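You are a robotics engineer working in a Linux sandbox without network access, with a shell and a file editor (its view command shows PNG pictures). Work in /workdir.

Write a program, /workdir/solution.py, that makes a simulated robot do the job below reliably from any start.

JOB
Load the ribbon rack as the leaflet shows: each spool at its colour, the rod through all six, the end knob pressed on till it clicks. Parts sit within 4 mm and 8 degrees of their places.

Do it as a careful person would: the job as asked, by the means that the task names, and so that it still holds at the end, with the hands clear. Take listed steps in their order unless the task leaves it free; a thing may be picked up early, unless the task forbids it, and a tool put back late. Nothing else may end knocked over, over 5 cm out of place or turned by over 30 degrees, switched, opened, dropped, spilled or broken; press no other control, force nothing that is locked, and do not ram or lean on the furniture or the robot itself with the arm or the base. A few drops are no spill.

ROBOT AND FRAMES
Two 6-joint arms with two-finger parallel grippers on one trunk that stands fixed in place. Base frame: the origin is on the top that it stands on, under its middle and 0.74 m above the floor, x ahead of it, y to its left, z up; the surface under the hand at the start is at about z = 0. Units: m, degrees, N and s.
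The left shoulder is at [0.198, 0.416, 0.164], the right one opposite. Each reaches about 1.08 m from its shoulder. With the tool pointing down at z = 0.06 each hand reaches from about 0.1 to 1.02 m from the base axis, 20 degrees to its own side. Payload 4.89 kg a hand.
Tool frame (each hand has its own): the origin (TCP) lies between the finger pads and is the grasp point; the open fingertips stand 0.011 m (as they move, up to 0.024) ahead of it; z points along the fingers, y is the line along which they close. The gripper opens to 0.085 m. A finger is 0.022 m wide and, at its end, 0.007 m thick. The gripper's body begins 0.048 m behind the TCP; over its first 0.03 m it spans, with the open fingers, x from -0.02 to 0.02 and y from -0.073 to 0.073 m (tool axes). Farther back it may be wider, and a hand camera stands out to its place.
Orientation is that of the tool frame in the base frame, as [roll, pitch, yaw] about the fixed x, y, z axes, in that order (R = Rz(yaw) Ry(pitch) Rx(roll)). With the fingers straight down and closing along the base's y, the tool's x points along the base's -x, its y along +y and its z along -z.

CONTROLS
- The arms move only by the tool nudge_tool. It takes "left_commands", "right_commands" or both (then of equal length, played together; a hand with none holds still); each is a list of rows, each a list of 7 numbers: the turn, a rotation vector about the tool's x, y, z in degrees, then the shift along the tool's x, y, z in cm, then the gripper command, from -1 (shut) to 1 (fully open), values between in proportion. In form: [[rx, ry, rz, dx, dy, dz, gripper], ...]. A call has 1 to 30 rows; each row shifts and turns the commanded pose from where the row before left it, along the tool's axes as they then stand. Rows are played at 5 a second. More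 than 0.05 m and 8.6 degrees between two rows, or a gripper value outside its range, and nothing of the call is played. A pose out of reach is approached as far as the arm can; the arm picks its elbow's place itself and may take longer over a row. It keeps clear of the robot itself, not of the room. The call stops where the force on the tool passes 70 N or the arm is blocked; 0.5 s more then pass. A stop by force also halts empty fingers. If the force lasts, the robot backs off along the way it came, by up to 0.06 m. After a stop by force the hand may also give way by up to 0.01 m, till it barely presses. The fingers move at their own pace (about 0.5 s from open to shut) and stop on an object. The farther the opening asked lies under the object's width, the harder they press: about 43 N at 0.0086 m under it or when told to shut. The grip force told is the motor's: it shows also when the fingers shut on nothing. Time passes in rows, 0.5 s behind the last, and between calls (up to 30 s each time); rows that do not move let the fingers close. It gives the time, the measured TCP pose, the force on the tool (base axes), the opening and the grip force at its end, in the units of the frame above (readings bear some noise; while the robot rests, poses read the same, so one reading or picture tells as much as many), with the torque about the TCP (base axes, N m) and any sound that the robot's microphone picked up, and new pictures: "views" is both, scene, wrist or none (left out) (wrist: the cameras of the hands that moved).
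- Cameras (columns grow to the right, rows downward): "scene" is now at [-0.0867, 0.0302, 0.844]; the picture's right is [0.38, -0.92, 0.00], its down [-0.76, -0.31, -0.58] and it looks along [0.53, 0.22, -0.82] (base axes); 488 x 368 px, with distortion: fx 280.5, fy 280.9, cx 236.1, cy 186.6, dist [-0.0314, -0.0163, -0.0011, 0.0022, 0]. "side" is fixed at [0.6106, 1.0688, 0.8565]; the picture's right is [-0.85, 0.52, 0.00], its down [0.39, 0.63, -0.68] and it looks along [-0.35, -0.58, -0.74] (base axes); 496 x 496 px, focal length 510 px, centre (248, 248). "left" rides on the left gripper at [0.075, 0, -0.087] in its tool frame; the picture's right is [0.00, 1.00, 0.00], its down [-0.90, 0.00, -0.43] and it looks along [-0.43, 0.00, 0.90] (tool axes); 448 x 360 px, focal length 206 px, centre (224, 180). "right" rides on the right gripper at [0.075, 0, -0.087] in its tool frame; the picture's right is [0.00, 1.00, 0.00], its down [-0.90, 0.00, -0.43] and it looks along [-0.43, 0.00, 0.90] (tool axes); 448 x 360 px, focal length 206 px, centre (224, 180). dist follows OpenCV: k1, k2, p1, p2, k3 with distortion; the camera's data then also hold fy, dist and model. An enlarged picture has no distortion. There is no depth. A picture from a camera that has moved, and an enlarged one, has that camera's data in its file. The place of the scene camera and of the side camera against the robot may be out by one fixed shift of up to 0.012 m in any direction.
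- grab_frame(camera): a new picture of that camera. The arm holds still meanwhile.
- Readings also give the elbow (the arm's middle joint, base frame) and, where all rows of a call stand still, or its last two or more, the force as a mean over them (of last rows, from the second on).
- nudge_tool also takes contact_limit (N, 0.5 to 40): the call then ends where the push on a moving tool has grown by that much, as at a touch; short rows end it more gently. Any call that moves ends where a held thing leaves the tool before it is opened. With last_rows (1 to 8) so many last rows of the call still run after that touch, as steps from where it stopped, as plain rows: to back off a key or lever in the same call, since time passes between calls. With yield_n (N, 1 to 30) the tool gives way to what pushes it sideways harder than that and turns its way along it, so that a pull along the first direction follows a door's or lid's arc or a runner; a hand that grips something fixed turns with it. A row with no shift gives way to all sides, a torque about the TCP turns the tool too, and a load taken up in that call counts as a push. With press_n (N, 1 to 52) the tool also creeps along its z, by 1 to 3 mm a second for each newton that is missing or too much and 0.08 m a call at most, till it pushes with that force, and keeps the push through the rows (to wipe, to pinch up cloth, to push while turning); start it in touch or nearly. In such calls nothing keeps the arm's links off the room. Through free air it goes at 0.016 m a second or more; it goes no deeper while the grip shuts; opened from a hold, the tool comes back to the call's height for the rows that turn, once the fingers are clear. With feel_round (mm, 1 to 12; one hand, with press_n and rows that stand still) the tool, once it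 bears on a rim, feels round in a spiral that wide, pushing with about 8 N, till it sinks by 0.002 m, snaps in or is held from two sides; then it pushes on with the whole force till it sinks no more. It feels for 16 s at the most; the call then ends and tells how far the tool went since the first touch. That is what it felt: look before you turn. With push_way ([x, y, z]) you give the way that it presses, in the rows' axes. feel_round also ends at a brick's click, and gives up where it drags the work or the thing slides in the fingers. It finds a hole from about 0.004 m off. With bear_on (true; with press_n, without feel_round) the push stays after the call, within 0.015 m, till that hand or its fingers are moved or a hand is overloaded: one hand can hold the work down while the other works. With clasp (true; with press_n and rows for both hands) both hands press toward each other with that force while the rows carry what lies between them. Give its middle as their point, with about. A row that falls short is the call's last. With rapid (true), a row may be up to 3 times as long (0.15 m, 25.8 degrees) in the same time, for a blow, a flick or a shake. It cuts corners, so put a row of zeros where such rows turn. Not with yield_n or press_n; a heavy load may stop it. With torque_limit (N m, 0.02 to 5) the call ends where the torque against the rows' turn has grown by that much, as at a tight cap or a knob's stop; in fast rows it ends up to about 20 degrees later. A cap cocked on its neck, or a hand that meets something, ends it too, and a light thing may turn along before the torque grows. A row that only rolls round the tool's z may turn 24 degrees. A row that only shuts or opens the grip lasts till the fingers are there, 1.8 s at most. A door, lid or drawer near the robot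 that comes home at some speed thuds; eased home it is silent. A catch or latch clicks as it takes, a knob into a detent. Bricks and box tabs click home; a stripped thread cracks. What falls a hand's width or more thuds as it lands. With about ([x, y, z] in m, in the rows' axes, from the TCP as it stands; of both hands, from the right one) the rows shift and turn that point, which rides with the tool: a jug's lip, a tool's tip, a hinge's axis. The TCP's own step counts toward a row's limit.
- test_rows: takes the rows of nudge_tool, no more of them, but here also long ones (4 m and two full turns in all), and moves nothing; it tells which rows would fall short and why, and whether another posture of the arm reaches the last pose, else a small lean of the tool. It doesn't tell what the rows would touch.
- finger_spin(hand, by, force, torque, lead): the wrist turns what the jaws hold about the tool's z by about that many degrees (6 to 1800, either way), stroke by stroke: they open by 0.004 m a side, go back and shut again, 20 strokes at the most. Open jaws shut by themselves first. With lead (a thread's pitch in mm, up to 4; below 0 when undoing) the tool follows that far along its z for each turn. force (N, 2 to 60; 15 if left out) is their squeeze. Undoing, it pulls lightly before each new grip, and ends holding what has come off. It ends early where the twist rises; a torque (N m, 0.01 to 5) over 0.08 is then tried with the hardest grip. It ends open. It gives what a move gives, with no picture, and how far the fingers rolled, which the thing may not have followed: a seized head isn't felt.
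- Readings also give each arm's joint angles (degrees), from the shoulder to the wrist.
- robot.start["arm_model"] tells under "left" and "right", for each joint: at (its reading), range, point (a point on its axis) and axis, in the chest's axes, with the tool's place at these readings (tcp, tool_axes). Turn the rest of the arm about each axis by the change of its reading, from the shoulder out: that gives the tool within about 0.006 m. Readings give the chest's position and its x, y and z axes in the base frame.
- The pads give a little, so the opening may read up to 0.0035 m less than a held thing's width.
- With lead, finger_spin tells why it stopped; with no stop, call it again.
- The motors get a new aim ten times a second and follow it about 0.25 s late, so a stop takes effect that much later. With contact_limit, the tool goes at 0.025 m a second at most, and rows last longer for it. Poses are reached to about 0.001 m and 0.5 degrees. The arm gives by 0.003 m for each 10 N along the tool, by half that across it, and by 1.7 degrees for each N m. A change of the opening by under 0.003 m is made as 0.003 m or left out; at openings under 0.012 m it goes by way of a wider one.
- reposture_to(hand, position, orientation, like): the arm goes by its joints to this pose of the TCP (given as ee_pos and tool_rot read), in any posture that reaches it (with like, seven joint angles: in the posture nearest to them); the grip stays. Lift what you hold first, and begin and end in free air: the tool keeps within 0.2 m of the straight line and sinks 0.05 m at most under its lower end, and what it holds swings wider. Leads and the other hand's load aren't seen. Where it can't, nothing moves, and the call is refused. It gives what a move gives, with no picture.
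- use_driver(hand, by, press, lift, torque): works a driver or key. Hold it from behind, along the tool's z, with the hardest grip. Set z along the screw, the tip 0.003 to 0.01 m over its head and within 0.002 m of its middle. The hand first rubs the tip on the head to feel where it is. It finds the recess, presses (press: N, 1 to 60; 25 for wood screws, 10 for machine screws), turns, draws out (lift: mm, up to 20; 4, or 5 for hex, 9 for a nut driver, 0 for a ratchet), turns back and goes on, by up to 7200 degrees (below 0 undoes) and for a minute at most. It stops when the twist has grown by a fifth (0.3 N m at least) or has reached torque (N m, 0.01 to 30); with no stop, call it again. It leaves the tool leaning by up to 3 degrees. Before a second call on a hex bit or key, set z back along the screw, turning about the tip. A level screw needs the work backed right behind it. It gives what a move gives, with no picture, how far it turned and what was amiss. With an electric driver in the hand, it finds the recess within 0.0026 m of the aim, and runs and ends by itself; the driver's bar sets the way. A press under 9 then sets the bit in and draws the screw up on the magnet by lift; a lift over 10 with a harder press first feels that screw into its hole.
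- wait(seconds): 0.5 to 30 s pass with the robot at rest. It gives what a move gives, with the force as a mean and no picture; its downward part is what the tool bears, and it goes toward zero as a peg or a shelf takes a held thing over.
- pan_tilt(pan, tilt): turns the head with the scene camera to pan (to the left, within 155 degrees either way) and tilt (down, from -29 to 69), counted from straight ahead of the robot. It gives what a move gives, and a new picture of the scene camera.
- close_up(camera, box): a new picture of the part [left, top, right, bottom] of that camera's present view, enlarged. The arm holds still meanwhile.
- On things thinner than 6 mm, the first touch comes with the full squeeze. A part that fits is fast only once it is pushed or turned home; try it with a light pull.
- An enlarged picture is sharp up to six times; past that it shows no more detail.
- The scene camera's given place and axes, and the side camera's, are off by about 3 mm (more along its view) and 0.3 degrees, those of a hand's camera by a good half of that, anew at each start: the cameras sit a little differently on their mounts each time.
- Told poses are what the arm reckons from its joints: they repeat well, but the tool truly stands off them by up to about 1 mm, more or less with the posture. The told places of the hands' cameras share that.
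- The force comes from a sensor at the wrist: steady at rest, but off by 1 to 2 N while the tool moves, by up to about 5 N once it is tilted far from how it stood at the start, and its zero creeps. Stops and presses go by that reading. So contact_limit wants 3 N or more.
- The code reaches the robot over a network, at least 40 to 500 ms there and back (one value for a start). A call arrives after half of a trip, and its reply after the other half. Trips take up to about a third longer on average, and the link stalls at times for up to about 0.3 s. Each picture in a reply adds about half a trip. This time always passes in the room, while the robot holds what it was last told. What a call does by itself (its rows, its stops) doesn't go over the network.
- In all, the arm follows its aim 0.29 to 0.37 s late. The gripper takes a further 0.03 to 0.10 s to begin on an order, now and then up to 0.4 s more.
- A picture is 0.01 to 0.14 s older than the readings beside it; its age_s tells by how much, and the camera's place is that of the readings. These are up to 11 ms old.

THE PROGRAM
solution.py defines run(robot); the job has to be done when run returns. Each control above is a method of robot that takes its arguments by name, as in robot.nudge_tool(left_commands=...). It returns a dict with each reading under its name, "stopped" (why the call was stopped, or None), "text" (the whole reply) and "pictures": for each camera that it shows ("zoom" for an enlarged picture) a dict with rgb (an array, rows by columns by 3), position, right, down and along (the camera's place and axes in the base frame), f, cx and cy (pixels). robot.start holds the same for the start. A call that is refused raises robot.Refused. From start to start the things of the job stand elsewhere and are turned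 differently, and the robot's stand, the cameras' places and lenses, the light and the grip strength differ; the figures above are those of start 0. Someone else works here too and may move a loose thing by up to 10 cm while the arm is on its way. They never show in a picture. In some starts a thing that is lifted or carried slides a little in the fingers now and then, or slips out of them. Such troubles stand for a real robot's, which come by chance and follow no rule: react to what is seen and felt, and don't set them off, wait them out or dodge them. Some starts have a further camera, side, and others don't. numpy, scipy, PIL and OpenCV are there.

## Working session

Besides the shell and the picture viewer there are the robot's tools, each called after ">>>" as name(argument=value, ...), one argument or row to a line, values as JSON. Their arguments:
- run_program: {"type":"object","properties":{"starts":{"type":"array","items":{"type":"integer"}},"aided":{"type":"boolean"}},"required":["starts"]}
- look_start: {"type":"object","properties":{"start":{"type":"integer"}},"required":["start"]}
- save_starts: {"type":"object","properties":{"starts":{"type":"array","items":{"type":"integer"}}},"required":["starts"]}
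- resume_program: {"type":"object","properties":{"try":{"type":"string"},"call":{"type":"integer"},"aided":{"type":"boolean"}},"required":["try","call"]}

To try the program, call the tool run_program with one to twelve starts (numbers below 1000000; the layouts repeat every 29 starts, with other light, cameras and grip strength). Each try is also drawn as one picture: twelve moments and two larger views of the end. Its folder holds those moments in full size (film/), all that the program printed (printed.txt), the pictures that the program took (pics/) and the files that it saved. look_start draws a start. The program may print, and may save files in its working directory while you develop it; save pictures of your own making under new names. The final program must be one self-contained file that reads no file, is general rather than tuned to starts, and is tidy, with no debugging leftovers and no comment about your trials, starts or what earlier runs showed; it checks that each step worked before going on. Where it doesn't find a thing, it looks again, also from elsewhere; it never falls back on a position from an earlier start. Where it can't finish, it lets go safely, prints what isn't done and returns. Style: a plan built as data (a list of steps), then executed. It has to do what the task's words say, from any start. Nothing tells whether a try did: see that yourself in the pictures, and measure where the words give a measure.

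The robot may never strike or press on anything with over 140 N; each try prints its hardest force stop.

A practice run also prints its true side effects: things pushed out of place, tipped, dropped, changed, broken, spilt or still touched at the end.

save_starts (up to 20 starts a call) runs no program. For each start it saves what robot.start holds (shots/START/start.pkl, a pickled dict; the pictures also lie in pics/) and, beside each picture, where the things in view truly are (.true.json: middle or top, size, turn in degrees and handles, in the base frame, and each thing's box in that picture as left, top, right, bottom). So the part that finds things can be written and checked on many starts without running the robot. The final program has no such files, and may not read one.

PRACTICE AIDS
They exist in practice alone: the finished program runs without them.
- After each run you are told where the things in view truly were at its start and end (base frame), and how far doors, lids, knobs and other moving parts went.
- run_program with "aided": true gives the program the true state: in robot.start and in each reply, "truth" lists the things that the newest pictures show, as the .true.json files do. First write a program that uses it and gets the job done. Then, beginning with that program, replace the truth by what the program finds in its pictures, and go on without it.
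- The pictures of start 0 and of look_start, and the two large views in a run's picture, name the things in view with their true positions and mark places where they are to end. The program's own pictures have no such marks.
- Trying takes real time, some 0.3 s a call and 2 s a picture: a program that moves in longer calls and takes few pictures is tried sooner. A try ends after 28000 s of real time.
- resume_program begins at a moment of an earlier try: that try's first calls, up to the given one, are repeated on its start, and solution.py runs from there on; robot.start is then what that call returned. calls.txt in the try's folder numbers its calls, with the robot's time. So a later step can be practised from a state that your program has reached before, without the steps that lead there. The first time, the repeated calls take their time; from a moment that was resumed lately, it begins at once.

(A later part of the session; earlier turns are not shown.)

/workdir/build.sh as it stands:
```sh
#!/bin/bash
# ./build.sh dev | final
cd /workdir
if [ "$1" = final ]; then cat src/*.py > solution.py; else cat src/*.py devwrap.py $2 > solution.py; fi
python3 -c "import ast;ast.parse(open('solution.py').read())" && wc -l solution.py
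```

>>> run_program(
  starts=[165,166,167,168,169,170,171,172,173],
)

```text
start 165: the program ran to its end; ended at 599 s after 383 calls; force stops 0; side effects: none; picture: runs/053_start165/film.png
truly, at the start (base frame, m): ribbon rack middle [0.333, 0.407, 0.04], turned -113.0 degrees; red ribbon spool middle [0.237, -0.021, 0.022], turned -55.0 degrees; orange ribbon spool middle [0.376, 0.579, 0.022], turned -90.0 degrees; yellow ribbon spool middle [0.259, 0.193, 0.022], turned 40.0 degrees; green ribbon spool middle [0.238, 0.666, 0.022], turned -150.0 degrees; blue ribbon spool middle [0.427, 0.733, 0.022], turned 134.0 degrees; purple ribbon spool middle [0.286, 0.579, 0.022], turned -90.0 degrees; spool rod middle [0.45, 0.156, 0.03], turned 180.0 degrees; rod end knob middle [0.475, 0.55, 0.02], turned -61.0 degrees; storage label middle [0.267, 0.825, 0.075], turned -90.0 degrees; label feeder middle [0.293, 0.825, 0.038], turned -90.0 degrees; washing soda box middle [0.317, 0.965, 0.018], turned 3.0 degrees; rod rest middle [0.449, 0.158, 0.02], turned -90.0 degrees; liner box middle [0.317, 1.05, 0.02], turned -2.0 degrees; ribbon rack leaflet middle [0.624, 0.357, 0.142], turned -90.0 degrees; polishing cloth middle [0.285, -0.185, 0.019], its own corners [[0.326, -0.287, 0.002], [0.292, -0.167, 0.001], [0.291, -0.086, 0.001], [0.172, -0.256, 0.001]], 35% lying open
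truly, at the end (base frame, m): ribbon rack middle [0.371, 0.379, 0.04], turned -91.0 degrees; red ribbon spool middle [0.378, 0.46, 0.051], turned -1.0 degrees; orange ribbon spool middle [0.378, 0.428, 0.051], turned -1.0 degrees; yellow ribbon spool middle [0.377, 0.395, 0.051], turned 179.0 degrees; green ribbon spool middle [0.377, 0.364, 0.051], turned -1.0 degrees; blue ribbon spool middle [0.376, 0.332, 0.051], turned 179.0 degrees; purple ribbon spool middle [0.376, 0.3, 0.051], turned 179.0 degrees; spool rod middle [0.377, 0.375, 0.053], turned 179.0 degrees; rod end knob middle [0.379, 0.498, 0.053], turned 179.0 degrees; ribbon rack leaflet middle [0.624, 0.357, 0.142], turned -90.0 degrees; grey work board middle [0.465, 0.358, 0.005], turned -90.0 degrees; polishing cloth middle [0.285, -0.185, 0.019], its own corners [[0.326, -0.287, 0.002], [0.292, -0.167, 0.001], [0.291, -0.086, 0.001], [0.172, -0.256, 0.001]], 35% lying open; rod rest middle [0.449, 0.158, 0.02], turned -90.0 degrees
The rack is loaded and the knob has clicked.

start 166: the program ran to its end; ended at 714 s after 391 calls; force stops 0; side effects: none; picture: runs/053_start166/film.png
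truly, at the start (base frame, m): ribbon rack middle [0.31, 0.338, 0.04], turned -89.0 degrees; red ribbon spool middle [0.208, -0.014, 0.022], turned -155.0 degrees; orange ribbon spool middle [0.361, 0.505, 0.022], turned -63.0 degrees; yellow ribbon spool middle [0.287, 0.112, 0.022], turned -115.0 degrees; green ribbon spool middle [0.228, 0.682, 0.022], turned -164.0 degrees; blue ribbon spool middle [0.34, 0.638, 0.022], turned -89.0 degrees; purple ribbon spool middle [0.208, 0.471, 0.022], turned -116.0 degrees; spool rod middle [0.426, 0.117, 0.03], turned -179.0 degrees; rod end knob middle [0.421, 0.588, 0.02], turned -71.0 degrees; storage label middle [0.267, 0.825, 0.075], turned -90.0 degrees; label feeder middle [0.293, 0.825, 0.038], turned -90.0 degrees; washing soda box middle [0.317, 0.965, 0.018], turned 3.0 degrees; rod rest middle [0.425, 0.12, 0.02], turned -89.0 degrees; liner box middle [0.317, 1.05, 0.02], turned -2.0 degrees; polishing cloth middle [0.285, -0.185, 0.019], its own corners [[0.326, -0.287, 0.002], [0.292, -0.167, 0.001], [0.291, -0.086, 0.001], [0.172, -0.256, 0.001]], 35% lying open; ribbon rack leaflet middle [0.595, 0.323, 0.142], turned -89.0 degrees
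truly, at the end (base frame, m): ribbon rack middle [0.343, 0.308, 0.04], turned -101.0 degrees; red ribbon spool middle [0.365, 0.387, 0.051], turned -11.0 degrees; orange ribbon spool middle [0.359, 0.354, 0.051], turned -11.0 degrees; yellow ribbon spool middle [0.352, 0.324, 0.051], turned -11.0 degrees; green ribbon spool middle [0.346, 0.293, 0.051], turned 169.0 degrees; blue ribbon spool middle [0.34, 0.261, 0.051], turned 169.0 degrees; purple ribbon spool middle [0.334, 0.23, 0.051], turned 169.0 degrees; spool rod middle [0.348, 0.303, 0.053], turned 169.0 degrees; rod end knob middle [0.372, 0.423, 0.053], turned 169.0 degrees; ribbon rack leaflet middle [0.595, 0.323, 0.142], turned -89.0 degrees; grey work board middle [0.436, 0.32, 0.005], turned -89.0 degrees; polishing cloth middle [0.285, -0.185, 0.019], its own corners [[0.326, -0.287, 0.002], [0.292, -0.167, 0.001], [0.291, -0.086, 0.001], [0.172, -0.256, 0.001]], 35% lying open; rod rest middle [0.425, 0.12, 0.02], turned -89.0 degrees
The rack is loaded and the knob has clicked.

start 167: the program ran to its end; ended at 617 s after 389 calls; force stops 0; side effects: none; picture: runs/053_start167/film.png
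truly, at the start (base frame, m): ribbon rack middle [0.348, 0.396, 0.04], turned -85.0 degrees; red ribbon spool middle [0.292, -0.005, 0.022], turned -33.0 degrees; orange ribbon spool middle [0.382, 0.56, 0.022], turned -90.0 degrees; yellow ribbon spool middle [0.322, 0.168, 0.022], turned 166.0 degrees; green ribbon spool middle [0.203, 0.669, 0.02], turned 104.0 degrees; blue ribbon spool middle [0.402, 0.74, 0.02], turned -72.0 degrees; purple ribbon spool middle [0.249, 0.578, 0.022], turned 66.0 degrees; spool rod middle [0.458, 0.138, 0.03], turned 180.0 degrees; rod end knob middle [0.489, 0.518, 0.02], turned -23.0 degrees; rod rest middle [0.457, 0.14, 0.02], turned -90.0 degrees; ribbon rack leaflet middle [0.631, 0.34, 0.142], turned -90.0 degrees; grey work board middle [0.472, 0.34, 0.005], turned -90.0 degrees; polishing cloth middle [0.285, -0.185, 0.019], its own corners [[0.326, -0.287, 0.002], [0.292, -0.167, 0.001], [0.291, -0.086, 0.001], [0.172, -0.256, 0.001]], 35% lying open
truly, at the end (base frame, m): ribbon rack middle [0.379, 0.369, 0.04], turned -90.0 degrees; red ribbon spool middle [0.385, 0.451, 0.051], turned 0.0 degrees; orange ribbon spool middle [0.385, 0.418, 0.051], turned 0.0 degrees; yellow ribbon spool middle [0.385, 0.387, 0.051], turned 0.0 degrees; green ribbon spool middle [0.385, 0.355, 0.051], turned 0.0 degrees; blue ribbon spool middle [0.385, 0.323, 0.051], turned 0.0 degrees; purple ribbon spool middle [0.385, 0.289, 0.051], turned 0.0 degrees; spool rod middle [0.385, 0.365, 0.053], turned -180.0 degrees; rod end knob middle [0.385, 0.488, 0.053], turned -180.0 degrees; ribbon rack leaflet middle [0.631, 0.34, 0.142], turned -90.0 degrees; grey work board middle [0.472, 0.34, 0.005], turned -90.0 degrees; polishing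 cloth middle [0.285, -0.185, 0.019], its own corners [[0.326, -0.287, 0.002], [0.292, -0.167, 0.001], [0.291, -0.086, 0.001], [0.172, -0.256, 0.001]], 35% lying open; rod rest middle [0.457, 0.14, 0.02], turned -90.0 degrees
The rack is loaded and the knob has clicked.

start 168: the program ran to its end; ended at 558 s after 373 calls; force stops 0; side effects: none; picture: runs/053_start168/film.png
truly, at the start (base frame, m): ribbon rack middle [0.331, 0.36, 0.04], turned -92.0 degrees; red ribbon spool middle [0.212, 0.058, 0.022], turned 167.0 degrees; orange ribbon spool middle [0.354, 0.534, 0.022], turned -92.0 degrees; yellow ribbon spool middle [0.238, 0.197, 0.022], turned -106.0 degrees; green ribbon spool middle [0.252, 0.647, 0.022], turned -65.0 degrees; blue ribbon spool middle [0.377, 0.659, 0.022], turned -92.0 degrees; purple ribbon spool middle [0.266, 0.544, 0.022], turned 134.0 degrees; spool rod middle [0.436, 0.134, 0.03], turned 178.0 degrees; rod end knob middle [0.418, 0.443, 0.02], turned -144.0 degrees; storage label middle [0.267, 0.825, 0.075], turned -90.0 degrees; label feeder middle [0.293, 0.825, 0.038], turned -90.0 degrees; washing soda box middle [0.317, 0.965, 0.018], turned 3.0 degrees; liner box middle [0.317, 1.05, 0.02], turned -2.0 degrees; rod rest middle [0.435, 0.137, 0.02], turned -92.0 degrees; polishing cloth middle [0.285, -0.185, 0.019], its own corners [[0.326, -0.287, 0.002], [0.292, -0.167, 0.001], [0.291, -0.086, 0.001], [0.172, -0.256, 0.001]], 35% lying open; carton leaflet middle [0.516, 1.14, 0.133], turned -90.0 degrees
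truly, at the end (base frame, m): ribbon rack middle [0.332, 0.363, 0.04], turned -92.0 degrees; red ribbon spool middle [0.34, 0.445, 0.051], turned 178.0 degrees; orange ribbon spool middle [0.339, 0.413, 0.051], turned -2.0 degrees; yellow ribbon spool middle [0.338, 0.38, 0.051], turned -2.0 degrees; green ribbon spool middle [0.337, 0.347, 0.051], turned 178.0 degrees; blue ribbon spool middle [0.336, 0.316, 0.051], turned 178.0 degrees; purple ribbon spool middle [0.335, 0.283, 0.051], turned -2.0 degrees; spool rod middle [0.338, 0.359, 0.053], turned 178.0 degrees; rod end knob middle [0.342, 0.482, 0.053], turned -2.0 degrees; ribbon rack leaflet middle [0.615, 0.331, 0.142], turned -92.0 degrees; grey work board middle [0.457, 0.336, 0.005], turned -92.0 degrees; polishing cloth middle [0.285, -0.185, 0.019], its own corners [[0.326, -0.287, 0.002], [0.292, -0.167, 0.001], [0.291, -0.086, 0.001], [0.172, -0.256, 0.001]], 35% lying open; rod rest middle [0.436, 0.136, 0.02], turned -92.0 degrees
The rack is loaded and the knob has clicked.

start 169: the program ran to its end; ended at 546 s after 367 calls; force stops 0; side effects: none; picture: runs/053_start169/film.png
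truly, at the start (base frame, m): ribbon rack middle [0.334, 0.07, 0.04], turned -91.0 degrees; red ribbon spool middle [0.225, -0.2, 0.022], turned -147.0 degrees; orange ribbon spool middle [0.373, 0.284, 0.022], turned 51.0 degrees; yellow ribbon spool middle [0.197, -0.102, 0.022], turned -5.0 degrees; green ribbon spool middle [0.214, 0.351, 0.022], turned -27.0 degrees; blue ribbon spool middle [0.377, 0.369, 0.022], turned -91.0 degrees; purple ribbon spool middle [0.184, 0.217, 0.018], turned -79.0 degrees; spool rod middle [0.441, -0.155, 0.03], turned 179.0 degrees; rod end knob middle [0.416, 0.177, 0.02], turned 36.0 degrees; ribbon rack leaflet middle [0.619, 0.043, 0.142], turned -91.0 degrees; grey work board middle [0.46, 0.047, 0.005], turned -91.0 degrees; rod rest middle [0.44, -0.153, 0.02], turned -91.0 degrees; liner box middle [0.317, 0.75, 0.02], turned -2.0 degrees; carton leaflet middle [0.516, 0.84, 0.133], turned -90.0 degrees; washing soda box middle [0.317, 0.665, 0.018], turned 3.0 degrees; storage label middle [0.267, 0.525, 0.075], turned -90.0 degrees
truly, at the end (base frame, m): ribbon rack middle [0.335, 0.074, 0.04], turned -91.0 degrees; red ribbon spool middle [0.343, 0.155, 0.051], turned -1.0 degrees; orange ribbon spool middle [0.342, 0.122, 0.051], turned -1.0 degrees; yellow ribbon spool middle [0.341, 0.09, 0.051], turned -1.0 degrees; green ribbon spool middle [0.34, 0.058, 0.051], turned 179.0 degrees; blue ribbon spool middle [0.34, 0.027, 0.051], turned 179.0 degrees; purple ribbon spool middle [0.339, -0.006, 0.051], turned -1.0 degrees; spool rod middle [0.341, 0.069, 0.053], turned 179.0 degrees; rod end knob middle [0.344, 0.192, 0.053], turned 179.0 degrees; ribbon rack leaflet middle [0.618, 0.043, 0.142], turned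 -91.0 degrees; rod rest middle [0.44, -0.153, 0.02], turned -91.0 degrees; grey work board middle [0.46, 0.047, 0.005], turned -91.0 degrees
The rack is loaded and the knob has clicked.

start 170: the program ran to its end; ended at 714 s after 414 calls; force stops 0; side effects: none; picture: runs/053_start170/film.png
truly, at the start (base frame, m): ribbon rack middle [0.362, -0.173, 0.04], turned -170.0 degrees; red ribbon spool middle [0.221, -0.577, 0.022], turned -118.0 degrees; orange ribbon spool middle [0.349, -0.051, 0.022], turned 16.0 degrees; yellow ribbon spool middle [0.202, -0.482, 0.022], turned -44.0 degrees; green ribbon spool middle [0.311, 0.073, 0.022], turned 119.0 degrees; blue ribbon spool middle [0.419, 0.137, 0.02], turned -47.0 degrees; purple ribbon spool middle [0.196, 0.035, 0.019], turned 163.0 degrees; spool rod middle [0.447, -0.467, 0.03], turned 179.0 degrees; rod end knob middle [0.445, 0.016, 0.02], turned -110.0 degrees; ribbon rack leaflet middle [0.623, -0.267, 0.142], turned -91.0 degrees; rod rest middle [0.446, -0.465, 0.02], turned -91.0 degrees; label feeder middle [0.293, 0.225, 0.038], turned -90.0 degrees; storage label middle [0.267, 0.225, 0.075], turned -90.0 degrees; grey work board middle [0.464, -0.265, 0.005], turned -91.0 degrees; carton leaflet middle [0.516, 0.54, 0.133], turned -90.0 degrees; washing soda box middle [0.317, 0.365, 0.018], turned 3.0 degrees
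truly, at the end (base frame, m): ribbon rack middle [0.34, -0.273, 0.04], turned -91.0 degrees; red ribbon spool middle [0.348, -0.193, 0.051], turned -1.0 degrees; orange ribbon spool middle [0.347, -0.226, 0.051], turned -2.0 degrees; yellow ribbon spool middle [0.346, -0.257, 0.051], turned -2.0 degrees; green ribbon spool middle [0.345, -0.289, 0.051], turned -1.0 degrees; blue ribbon spool middle [0.345, -0.322, 0.051], turned -2.0 degrees; purple ribbon spool middle [0.344, -0.352, 0.051], turned -1.0 degrees; spool rod middle [0.346, -0.278, 0.053], turned 179.0 degrees; rod end knob middle [0.349, -0.155, 0.053], turned 179.0 degrees; storage label middle [0.267, 0.225, 0.075], turned -90.0 degrees; label feeder middle [0.293, 0.225, 0.038], turned -90.0 degrees; grey work board middle [0.464, -0.265, 0.005], turned -91.0 degrees; ribbon rack leaflet middle [0.623, -0.267, 0.142], turned -91.0 degrees; washing soda box middle [0.317, 0.365, 0.018], turned 3.0 degrees
Could not stand the rack where both ends can be reached: the rack has slipped out of the fingers.
The rack is loaded and the knob has clicked.

start 171: the program ran to its end; ended at 558 s after 363 calls; force stops 0; side effects: none; picture: runs/053_start171/film.png
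truly, at the start (base frame, m): ribbon rack middle [0.335, 0.359, 0.04], turned -91.0 degrees; red ribbon spool middle [0.289, 0.076, 0.022], turned -140.0 degrees; orange ribbon spool middle [0.364, 0.529, 0.022], turned -69.0 degrees; yellow ribbon spool middle [0.293, 0.183, 0.022], turned 163.0 degrees; green ribbon spool middle [0.216, 0.664, 0.022], turned -121.0 degrees; blue ribbon spool middle [0.379, 0.658, 0.022], turned -91.0 degrees; purple ribbon spool middle [0.253, 0.577, 0.022], turned 166.0 degrees; spool rod middle [0.441, 0.134, 0.03], turned 179.0 degrees; rod end knob middle [0.435, 0.586, 0.02], turned 112.0 degrees; storage label middle [0.267, 0.825, 0.075], turned -90.0 degrees; rod rest middle [0.44, 0.136, 0.02], turned -91.0 degrees; label feeder middle [0.293, 0.825, 0.038], turned -90.0 degrees; washing soda box middle [0.317, 0.965, 0.018], turned 3.0 degrees; liner box middle [0.317, 1.05, 0.02], turned -2.0 degrees; ribbon rack leaflet middle [0.619, 0.332, 0.142], turned -91.0 degrees; polishing cloth middle [0.285, -0.185, 0.019], its own corners [[0.326, -0.287, 0.002], [0.292, -0.167, 0.001], [0.291, -0.086, 0.001], [0.172, -0.256, 0.001]], 35% lying open
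truly, at the end (base frame, m): ribbon rack middle [0.336, 0.363, 0.04], turned -92.0 degrees; red ribbon spool middle [0.344, 0.443, 0.051], turned -2.0 degrees; orange ribbon spool middle [0.343, 0.411, 0.051], turned 178.0 degrees; yellow ribbon spool middle [0.342, 0.379, 0.051], turned -2.0 degrees; green ribbon spool middle [0.341, 0.347, 0.051], turned 178.0 degrees; blue ribbon spool middle [0.34, 0.316, 0.051], turned 178.0 degrees; purple ribbon spool middle [0.339, 0.284, 0.051], turned -2.0 degrees; spool rod middle [0.341, 0.358, 0.053], turned 178.0 degrees; rod end knob middle [0.345, 0.481, 0.053], turned 178.0 degrees; ribbon rack leaflet middle [0.619, 0.332, 0.142], turned -91.0 degrees; grey work board middle [0.46, 0.336, 0.005], turned -91.0 degrees; polishing cloth middle [0.285, -0.185, 0.019], its own corners [[0.326, -0.287, 0.002], [0.292, -0.167, 0.001], [0.291, -0.086, 0.001], [0.172, -0.256, 0.001]], 35% lying open; rod rest middle [0.442, 0.136, 0.02], turned -91.0 degrees
The rack is loaded and the knob has clicked.

start 172: the program ran to its end; ended at 639 s after 410 calls; force stops 0; side effects: none; picture: runs/053_start172/film.png
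truly, at the start (base frame, m): ribbon rack middle [0.379, -0.237, 0.04], turned -169.0 degrees; red ribbon spool middle [0.332, -0.603, 0.022], turned -128.0 degrees; orange ribbon spool middle [0.379, -0.024, 0.022], turned -90.0 degrees; yellow ribbon spool middle [0.203, -0.502, 0.02], turned 159.0 degrees; green ribbon spool middle [0.209, 0.082, 0.022], turned 169.0 degrees; blue ribbon spool middle [0.398, 0.093, 0.022], turned 18.0 degrees; purple ribbon spool middle [0.295, -0.058, 0.022], turned 72.0 degrees; spool rod middle [0.457, -0.446, 0.03], turned -180.0 degrees; rod end knob middle [0.422, -0.086, 0.02], turned 35.0 degrees; polishing cloth middle [0.285, -0.785, 0.019], its own corners [[0.327, -0.887, 0.002], [0.292, -0.767, 0.001], [0.291, -0.686, 0.001], [0.172, -0.856, 0.001]], 35% lying open; polishing kit leaflet middle [0.496, -1.12, 0.133], turned -90.0 degrees; ribbon rack leaflet middle [0.629, -0.242, 0.142], turned -90.0 degrees; detailing brush middle [0.335, -1.105, 0.009], turned 175.0 degrees; label feeder middle [0.293, 0.225, 0.038], turned -90.0 degrees; storage label middle [0.267, 0.225, 0.075], turned -90.0 degrees
truly, at the end (base frame, m): ribbon rack middle [0.36, -0.254, 0.04], turned -90.0 degrees; red ribbon spool middle [0.365, -0.174, 0.051], turned -180.0 degrees; orange ribbon spool middle [0.366, -0.206, 0.051], turned -180.0 degrees; yellow ribbon spool middle [0.366, -0.238, 0.051], turned -179.0 degrees; green ribbon spool middle [0.366, -0.27, 0.051], turned -179.0 degrees; blue ribbon spool middle [0.366, -0.302, 0.051], turned 1.0 degrees; purple ribbon spool middle [0.367, -0.334, 0.051], turned 1.0 degrees; spool rod middle [0.366, -0.259, 0.053], turned -179.0 degrees; rod end knob middle [0.365,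 -0.136, 0.053], turned -179.0 degrees; carton leaflet middle [0.515, 0.54, 0.133], turned -90.0 degrees; grey work board middle [0.47, -0.243, 0.005], turned -90.0 degrees; ribbon rack leaflet middle [0.629, -0.242, 0.142], turned -90.0 degrees; liner box middle [0.317, 0.45, 0.02], turned -2.0 degrees
Could not put the orange spool at its dot: the right fingers shut to 0 mm, not to 56 mm.
The rack is loaded and the knob has clicked.

start 173: the program ran to its end; ended at 801 s after 391 calls; force stops 0; side effects: none; picture: runs/053_start173/film.png
truly, at the start (base frame, m): ribbon rack middle [0.32, 0.34, 0.04], turned -89.0 degrees; red ribbon spool middle [0.311, 0.038, 0.022], turned -138.0 degrees; orange ribbon spool middle [0.345, 0.5, 0.022], turned -97.0 degrees; yellow ribbon spool middle [0.226, 0.213, 0.022], turned 120.0 degrees; green ribbon spool middle [0.277, 0.61, 0.022], turned -79.0 degrees; blue ribbon spool middle [0.383, 0.621, 0.022], turned 176.0 degrees; purple ribbon spool middle [0.211, 0.465, 0.022], turned -53.0 degrees; spool rod middle [0.436, 0.119, 0.03], turned -179.0 degrees; rod end knob middle [0.428, 0.448, 0.02], turned -166.0 degrees; storage label middle [0.267, 0.825, 0.075], turned -90.0 degrees; label feeder middle [0.293, 0.825, 0.038], turned -90.0 degrees; washing soda box middle [0.317, 0.965, 0.018], turned 3.0 degrees; liner box middle [0.317, 1.05, 0.02], turned -2.0 degrees; rod rest middle [0.435, 0.122, 0.02], turned -89.0 degrees; polishing cloth middle [0.285, -0.185, 0.019], its own corners [[0.326, -0.287, 0.002], [0.292, -0.167, 0.001], [0.291, -0.086, 0.001], [0.172, -0.256, 0.001]], 35% lying open; ribbon rack leaflet middle [0.605, 0.324, 0.142], turned -89.0 degrees
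truly, at the end (base frame, m): ribbon rack middle [0.35, 0.324, 0.04], turned -89.0 degrees; red ribbon spool middle [0.355, 0.405, 0.051], turned -179.0 degrees; orange ribbon spool middle [0.355, 0.373, 0.051], turned 1.0 degrees; yellow ribbon spool middle [0.356, 0.341, 0.051], turned 1.0 degrees; green ribbon spool middle [0.356, 0.309, 0.051], turned -179.0 degrees; blue ribbon spool middle [0.357, 0.277, 0.051], turned -179.0 degrees; purple ribbon spool middle [0.357, 0.245, 0.051], turned -179.0 degrees; spool rod middle [0.356, 0.32, 0.053], turned -179.0 degrees; rod end knob middle [0.355, 0.442, 0.053], turned 1.0 degrees; ribbon rack leaflet middle [0.605, 0.324, 0.142], turned -89.0 degrees; grey work board middle [0.447, 0.322, 0.005], turned -89.0 degrees; polishing cloth middle [0.285, -0.185, 0.019], its own corners [[0.326, -0.287, 0.002], [0.292, -0.167, 0.001], [0.291, -0.086, 0.001], [0.172, -0.256, 0.001]], 35% lying open; rod rest middle [0.436, 0.122, 0.02], turned -89.0 degrees
The rack is loaded and the knob has clicked.
```

```bash
cd /workdir && grep -E "BARRED|out of reach|leant" runs/053_*/log.txt | cut -c1-330; mkdir -p src_v6 && cp src/*.py src_v6/ && cat src/*.py > solution_v6.py && ./build.sh dev x_near_full.py
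```

```text
2238 solution.py
```

>>> run_program(
  starts=[25,7529,27,1,18,24],
)

```text
start 25: the program ran to its end; ended at 1176 s after 807 calls; force stops 0; side effects: none; picture: runs/054_start25/film.png
truly, at the start (base frame, m): ribbon rack middle [0.362, -0.173, 0.04], turned -170.0 degrees; red ribbon spool middle [0.221, -0.577, 0.022], turned -118.0 degrees; orange ribbon spool middle [0.349, -0.051, 0.022], turned 16.0 degrees; yellow ribbon spool middle [0.202, -0.482, 0.022], turned -44.0 degrees; green ribbon spool middle [0.311, 0.073, 0.022], turned 119.0 degrees; blue ribbon spool middle [0.419, 0.137, 0.02], turned -47.0 degrees; purple ribbon spool middle [0.196, 0.035, 0.019], turned 163.0 degrees; spool rod middle [0.447, -0.467, 0.03], turned 179.0 degrees; rod end knob middle [0.445, 0.016, 0.02], turned -110.0 degrees; polishing cloth middle [0.285, -0.785, 0.019], its own corners [[0.326, -0.887, 0.002], [0.292, -0.767, 0.001], [0.291, -0.686, 0.001], [0.172, -0.856, 0.001]], 35% lying open; storage label middle [0.267, 0.225, 0.075], turned -90.0 degrees; label feeder middle [0.293, 0.225, 0.038], turned -90.0 degrees; washing soda box middle [0.317, 0.365, 0.018], turned 3.0 degrees; polishing kit leaflet middle [0.496, -1.12, 0.133], turned -90.0 degrees; carton leaflet middle [0.516, 0.54, 0.133], turned -90.0 degrees; detailing brush middle [0.334, -1.105, 0.009], turned 175.0 degrees
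truly, at the end (base frame, m): ribbon rack middle [0.316, -0.224, 0.04], turned -90.0 degrees; red ribbon spool middle [0.323, -0.143, 0.051], turned 179.0 degrees; orange ribbon spool middle [0.323, -0.177, 0.051], turned 0.0 degrees; yellow ribbon spool middle [0.323, -0.209, 0.051], turned 0.0 degrees; green ribbon spool middle [0.322, -0.239, 0.051], turned 180.0 degrees; blue ribbon spool middle [0.322, -0.272, 0.051], turned 0.0 degrees; purple ribbon spool middle [0.322, -0.303, 0.051], turned 0.0 degrees; spool rod middle [0.323, -0.229, 0.053], turned 180.0 degrees; rod end knob middle [0.323, -0.106, 0.053], turned 180.0 degrees; storage label middle [0.267, 0.225, 0.075], turned -90.0 degrees; label feeder middle [0.293, 0.225, 0.038], turned -90.0 degrees; grey work board middle [0.464, -0.265, 0.005], turned -91.0 degrees; ribbon rack leaflet middle [0.623, -0.267, 0.142], turned -91.0 degrees; washing soda box middle [0.317, 0.365, 0.018], turned 3.0 degrees
Could not put the red spool at its dot: the right hand was stopped on its way: stopped in row 21 (right hand): the held thing left the tool; the commanded pose is now the measured one.
Could not press the knob on at the red end: test drop.
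Could not press the knob on at the red end: test drop.
Could not press the knob on at the red end: test drop.
Could not press the knob on at the red end: test drop.
Could not press the knob on at the red end: test drop.
Could not press the knob on at the red end: test drop.
The rack is loaded and the knob has clicked.

start 7529: the program ran to its end; ended at 1235 s after 875 calls; force stops 0; side effects: none; picture: runs/054_start7529/film.png
truly, at the start (base frame, m): ribbon rack middle [0.276, 0.374, 0.04], turned 2.0 degrees; red ribbon spool middle [0.208, 0.017, 0.022], turned -111.0 degrees; orange ribbon spool middle [0.372, 0.472, 0.022], turned 85.0 degrees; yellow ribbon spool middle [0.21, 0.222, 0.022], turned -48.0 degrees; green ribbon spool middle [0.217, 0.653, 0.022], turned -87.0 degrees; blue ribbon spool middle [0.33, 0.68, 0.022], turned -51.0 degrees; purple ribbon spool middle [0.226, 0.471, 0.022], turned 104.0 degrees; spool rod middle [0.407, 0.139, 0.03], turned -177.0 degrees; rod end knob middle [0.383, 0.598, 0.02], turned 12.0 degrees; storage label middle [0.267, 0.825, 0.075], turned -90.0 degrees; label feeder middle [0.293, 0.825, 0.038], turned -90.0 degrees; washing soda box middle [0.317, 0.965, 0.018], turned 3.0 degrees; rod rest middle [0.406, 0.141, 0.02], turned -87.0 degrees; liner box middle [0.317, 1.05, 0.02], turned -2.0 degrees; polishing cloth middle [0.285, -0.185, 0.019], its own corners [[0.326, -0.287, 0.002], [0.292, -0.167, 0.001], [0.291, -0.086, 0.001], [0.172, -0.256, 0.001]], 35% lying open; ribbon rack leaflet middle [0.57, 0.349, 0.142], turned -87.0 degrees
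truly, at the end (base frame, m): ribbon rack middle [0.337, 0.313, 0.04], turned -99.0 degrees; red ribbon spool middle [0.355, 0.392, 0.051], turned -9.0 degrees; orange ribbon spool middle [0.35, 0.36, 0.051], turned 171.0 degrees; yellow ribbon spool middle [0.345, 0.328, 0.051], turned -9.0 degrees; green ribbon spool middle [0.34, 0.297, 0.051], turned 171.0 degrees; blue ribbon spool middle [0.335, 0.265, 0.051], turned 171.0 degrees; purple ribbon spool middle [0.33, 0.234, 0.051], turned -9.0 degrees; spool rod middle [0.342, 0.308, 0.053], turned 171.0 degrees; rod end knob middle [0.361, 0.429, 0.053], turned -9.0 degrees; ribbon rack leaflet middle [0.57, 0.349, 0.142], turned -87.0 degrees; grey work board middle [0.412, 0.342, 0.005], turned -87.0 degrees; rod rest middle [0.407, 0.141, 0.02], turned -87.0 degrees; polishing cloth middle [0.285, -0.185, 0.019], its own corners [[0.326, -0.287, 0.002], [0.292, -0.167, 0.001], [0.291, -0.086, 0.001], [0.172, -0.256, 0.001]], 35% lying open
Could not put the yellow spool at its dot: the yellow spool has slipped out of the fingers.
Could not put the green spool at its dot: the green spool has slipped out of the fingers.
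Could not press the knob on at the red end: test drop.
Could not press the knob on at the red end: test drop.
Could not press the knob on at the red end: test drop.
Could not press the knob on at the red end: test drop.
Could not press the knob on at the red end: test drop.
Could not press the knob on at the red end: test drop.
The rack is loaded and the knob has clicked.

start 27: the program ran to its end; ended at 1183 s after 784 calls; force stops 0; side effects: none; picture: runs/054_start27/film.png
truly, at the start (base frame, m): ribbon rack middle [0.379, -0.237, 0.04], turned -169.0 degrees; red ribbon spool middle [0.331, -0.603, 0.022], turned -128.0 degrees; orange ribbon spool middle [0.379, -0.024, 0.022], turned -90.0 degrees; yellow ribbon spool middle [0.202, -0.502, 0.02], turned 159.0 degrees; green ribbon spool middle [0.209, 0.082, 0.022], turned 169.0 degrees; blue ribbon spool middle [0.398, 0.093, 0.022], turned 18.0 degrees; purple ribbon spool middle [0.295, -0.058, 0.022], turned 72.0 degrees; spool rod middle [0.457, -0.446, 0.03], turned -180.0 degrees; rod end knob middle [0.422, -0.087, 0.02], turned 35.0 degrees; ribbon rack leaflet middle [0.629, -0.242, 0.142], turned -90.0 degrees; storage label middle [0.267, 0.225, 0.075], turned -90.0 degrees; label feeder middle [0.293, 0.225, 0.038], turned -90.0 degrees; grey work board middle [0.47, -0.243, 0.005], turned -90.0 degrees; rod rest middle [0.456, -0.443, 0.02], turned -90.0 degrees
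truly, at the end (base frame, m): ribbon rack middle [0.364, -0.248, 0.04], turned -90.0 degrees; red ribbon spool middle [0.37, -0.168, 0.051], turned 180.0 degrees; orange ribbon spool middle [0.37, -0.2, 0.051], turned 0.0 degrees; yellow ribbon spool middle [0.37, -0.232, 0.051], turned 180.0 degrees; green ribbon spool middle [0.37, -0.264, 0.051], turned 180.0 degrees; blue ribbon spool middle [0.37, -0.297, 0.051], turned 0.0 degrees; purple ribbon spool middle [0.369, -0.329, 0.051], turned 0.0 degrees; spool rod middle [0.37, -0.253, 0.053], turned 180.0 degrees; rod end knob middle [0.37, -0.131, 0.053], turned 0.0 degrees; storage label middle [0.267, 0.225, 0.075], turned -90.0 degrees; label feeder middle [0.293, 0.225, 0.038], turned -90.0 degrees; grey work board middle [0.47, -0.243, 0.005], turned -90.0 degrees; ribbon rack leaflet middle [0.629, -0.242, 0.142], turned -90.0 degrees; washing soda box middle [0.317, 0.365, 0.018], turned 3.0 degrees; rod rest middle [0.456, -0.443, 0.02], turned -90.0 degrees
Could not put the orange spool at its dot: the right fingers shut to 0 mm, not to 56 mm.
Could not press the knob on at the red end: test drop.
Could not press the knob on at the red end: test drop.
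Could not press the knob on at the red end: test drop.
Could not press the knob on at the red end: test drop.
Could not press the knob on at the red end: test drop.
Could not press the knob on at the red end: test drop.
The rack is loaded and the knob has clicked.

start 1: the program ran to its end; ended at 1438 s after 1028 calls; force stops 0; side effects: none; picture: runs/054_start1/film.png
truly, at the start (base frame, m): ribbon rack middle [0.311, -0.166, 0.04], turned -14.0 degrees; red ribbon spool middle [0.188, -0.589, 0.018], turned -24.0 degrees; orange ribbon spool middle [0.371, -0.031, 0.022], turned -89.0 degrees; yellow ribbon spool middle [0.198, -0.483, 0.021], turned 0.0 degrees; green ribbon spool middle [0.212, 0.09, 0.022], turned -73.0 degrees; blue ribbon spool middle [0.383, 0.052, 0.022], turned -117.0 degrees; purple ribbon spool middle [0.204, -0.034, 0.022], turned -121.0 degrees; spool rod middle [0.451, -0.453, 0.03], turned -179.0 degrees; rod end knob middle [0.463, -0.003, 0.02], turned -45.0 degrees; ribbon rack leaflet middle [0.622, -0.249, 0.142], turned -89.0 degrees; grey work board middle [0.463, -0.25, 0.005], turned -89.0 degrees; rod rest middle [0.45, -0.45, 0.02], turned -89.0 degrees; label feeder middle [0.293, 0.225, 0.038], turned -90.0 degrees; storage label middle [0.267, 0.225, 0.075], turned -90.0 degrees
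truly, at the end (base frame, m): ribbon rack middle [0.35, -0.245, 0.04], turned -89.0 degrees; red ribbon spool middle [0.354, -0.163, 0.051], turned 1.0 degrees; orange ribbon spool middle [0.355, -0.196, 0.051], turned 1.0 degrees; yellow ribbon spool middle [0.355, -0.227, 0.051], turned 1.0 degrees; green ribbon spool middle [0.356, -0.261, 0.051], turned -179.0 degrees; blue ribbon spool middle [0.356, -0.291, 0.051], turned -179.0 degrees; purple ribbon spool middle [0.356, -0.326, 0.051], turned -179.0 degrees; spool rod middle [0.355, -0.248, 0.053], turned -179.0 degrees; rod end knob middle [0.037, -0.206, 0.011], turned -144.0 degrees; storage label middle [0.267, 0.225, 0.075], turned -90.0 degrees; label feeder middle [0.293, 0.225, 0.038], turned -90.0 degrees
Could not press the knob on at the red end: test drop.
Could not press the knob on at the red end: test drop.
Could not press the knob on at the red end: test drop.
Could not press the knob on at the red end: test drop.
Could not press the knob on at the red end: the knob is not where it was.
Could not press the knob on at the red end: the knob is not where it was.
Could not press the knob on at the red end: the knob is not where it was.
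Could not press the knob on at the red end: the knob is not where it was.
Could not press the knob on at the red end: the knob is not where it was.
Could not press the knob on at the red end: the knob is not where it was.
Could not press the knob on at the red end: the knob is not where it was.
Could not press the knob on at the red end: the knob is not where it was.
Could not press the knob on at the red end: the knob is not where it was.
Could not press the knob on at the red end: the knob is not where it was.
Not done: the knob has not clicked onto the rod.

start 18: the program ran to its end; ended at 1297 s after 766 calls; force stops 0; side effects: none; picture: runs/054_start18/film.png
truly, at the start (base frame, m): ribbon rack middle [0.276, 0.374, 0.04], turned 2.0 degrees; red ribbon spool middle [0.208, 0.017, 0.022], turned -111.0 degrees; orange ribbon spool middle [0.372, 0.472, 0.022], turned 85.0 degrees; yellow ribbon spool middle [0.21, 0.222, 0.022], turned -48.0 degrees; green ribbon spool middle [0.217, 0.653, 0.022], turned -87.0 degrees; blue ribbon spool middle [0.33, 0.68, 0.022], turned -51.0 degrees; purple ribbon spool middle [0.226, 0.471, 0.022], turned 104.0 degrees; spool rod middle [0.407, 0.139, 0.03], turned -177.0 degrees; rod end knob middle [0.383, 0.598, 0.02], turned 12.0 degrees; storage label middle [0.267, 0.825, 0.075], turned -90.0 degrees; label feeder middle [0.293, 0.825, 0.038], turned -90.0 degrees; washing soda box middle [0.317, 0.965, 0.018], turned 3.0 degrees; rod rest middle [0.406, 0.141, 0.02], turned -87.0 degrees; liner box middle [0.317, 1.05, 0.02], turned -2.0 degrees; polishing cloth middle [0.285, -0.185, 0.019], its own corners [[0.326, -0.287, 0.002], [0.292, -0.167, 0.001], [0.291, -0.086, 0.001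], [0.172, -0.256, 0.001]], 35% lying open; ribbon rack leaflet middle [0.57, 0.349, 0.142], turned -87.0 degrees
truly, at the end (base frame, m): ribbon rack middle [0.334, 0.313, 0.04], turned -99.0 degrees; red ribbon spool middle [0.352, 0.392, 0.051], turned -9.0 degrees; orange ribbon spool middle [0.347, 0.36, 0.051], turned 171.0 degrees; yellow ribbon spool middle [0.342, 0.328, 0.051], turned 171.0 degrees; green ribbon spool middle [0.337, 0.297, 0.051], turned 171.0 degrees; blue ribbon spool middle [0.332, 0.265, 0.051], turned 171.0 degrees; purple ribbon spool middle [0.327, 0.234, 0.051], turned -9.0 degrees; spool rod middle [0.339, 0.307, 0.053], turned 171.0 degrees; rod end knob middle [0.358, 0.428, 0.053], turned 171.0 degrees; ribbon rack leaflet middle [0.57, 0.349, 0.142], turned -87.0 degrees; grey work board middle [0.412, 0.342, 0.005], turned -87.0 degrees; rod rest middle [0.406, 0.141, 0.02], turned -87.0 degrees; polishing cloth middle [0.285, -0.185, 0.019], its own corners [[0.326, -0.287, 0.002], [0.292, -0.167, 0.001], [0.291, -0.086, 0.001], [0.172, -0.256, 0.001]], 35% lying open
Could not press the knob on at the red end: test drop.
Could not press the knob on at the red end: test drop.
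Could not press the knob on at the red end: test drop.
Could not press the knob on at the red end: test drop.
Could not press the knob on at the red end: test drop.
Could not press the knob on at the red end: test drop.
The rack is loaded and the knob has clicked.

start 24: the program ran to its end; ended at 1115 s after 719 calls; force stops 0; side effects: none; picture: runs/054_start24/film.png
truly, at the start (base frame, m): ribbon rack middle [0.334, 0.07, 0.04], turned -91.0 degrees; red ribbon spool middle [0.225, -0.2, 0.022], turned -147.0 degrees; orange ribbon spool middle [0.373, 0.284, 0.022], turned 51.0 degrees; yellow ribbon spool middle [0.197, -0.102, 0.022], turned -5.0 degrees; green ribbon spool middle [0.214, 0.351, 0.022], turned -27.0 degrees; blue ribbon spool middle [0.377, 0.369, 0.022], turned -91.0 degrees; purple ribbon spool middle [0.184, 0.217, 0.018], turned -79.0 degrees; spool rod middle [0.441, -0.155, 0.03], turned 179.0 degrees; rod end knob middle [0.416, 0.177, 0.02], turned 36.0 degrees; grey work board middle [0.46, 0.047, 0.005], turned -91.0 degrees; ribbon rack leaflet middle [0.619, 0.043, 0.142], turned -91.0 degrees; carton leaflet middle [0.516, 0.84, 0.133], turned -90.0 degrees; rod rest middle [0.44, -0.153, 0.02], turned -91.0 degrees; storage label middle [0.267, 0.525, 0.075], turned -90.0 degrees; label feeder middle [0.293, 0.525, 0.038], turned -90.0 degrees; washing soda box middle [0.317, 0.665, 0.018], turned 3.0 degrees
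truly, at the end (base frame, m): ribbon rack middle [0.334, 0.072, 0.04], turned -91.0 degrees; red ribbon spool middle [0.342, 0.153, 0.051], turned -2.0 degrees; orange ribbon spool middle [0.342, 0.12, 0.051], turned -1.0 degrees; yellow ribbon spool middle [0.341, 0.088, 0.051], turned -2.0 degrees; green ribbon spool middle [0.34, 0.056, 0.051], turned -2.0 degrees; blue ribbon spool middle [0.339, 0.024, 0.051], turned 179.0 degrees; purple ribbon spool middle [0.338, -0.008, 0.051], turned -2.0 degrees; spool rod middle [0.34, 0.068, 0.053], turned 179.0 degrees; rod end knob middle [0.343, 0.19, 0.053], turned -1.0 degrees; ribbon rack leaflet middle [0.618, 0.043, 0.142], turned -91.0 degrees; rod rest middle [0.44, -0.153, 0.02], turned -91.0 degrees; grey work board middle [0.46, 0.047, 0.005], turned -91.0 degrees
Could not press the knob on at the red end: test drop.
Could not press the knob on at the red end: test drop.
Could not press the knob on at the red end: test drop.
Could not press the knob on at the red end: test drop.
Could not press the knob on at the red end: test drop.
Could not press the knob on at the red end: test drop.
The rack is loaded and the knob has clicked.
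```

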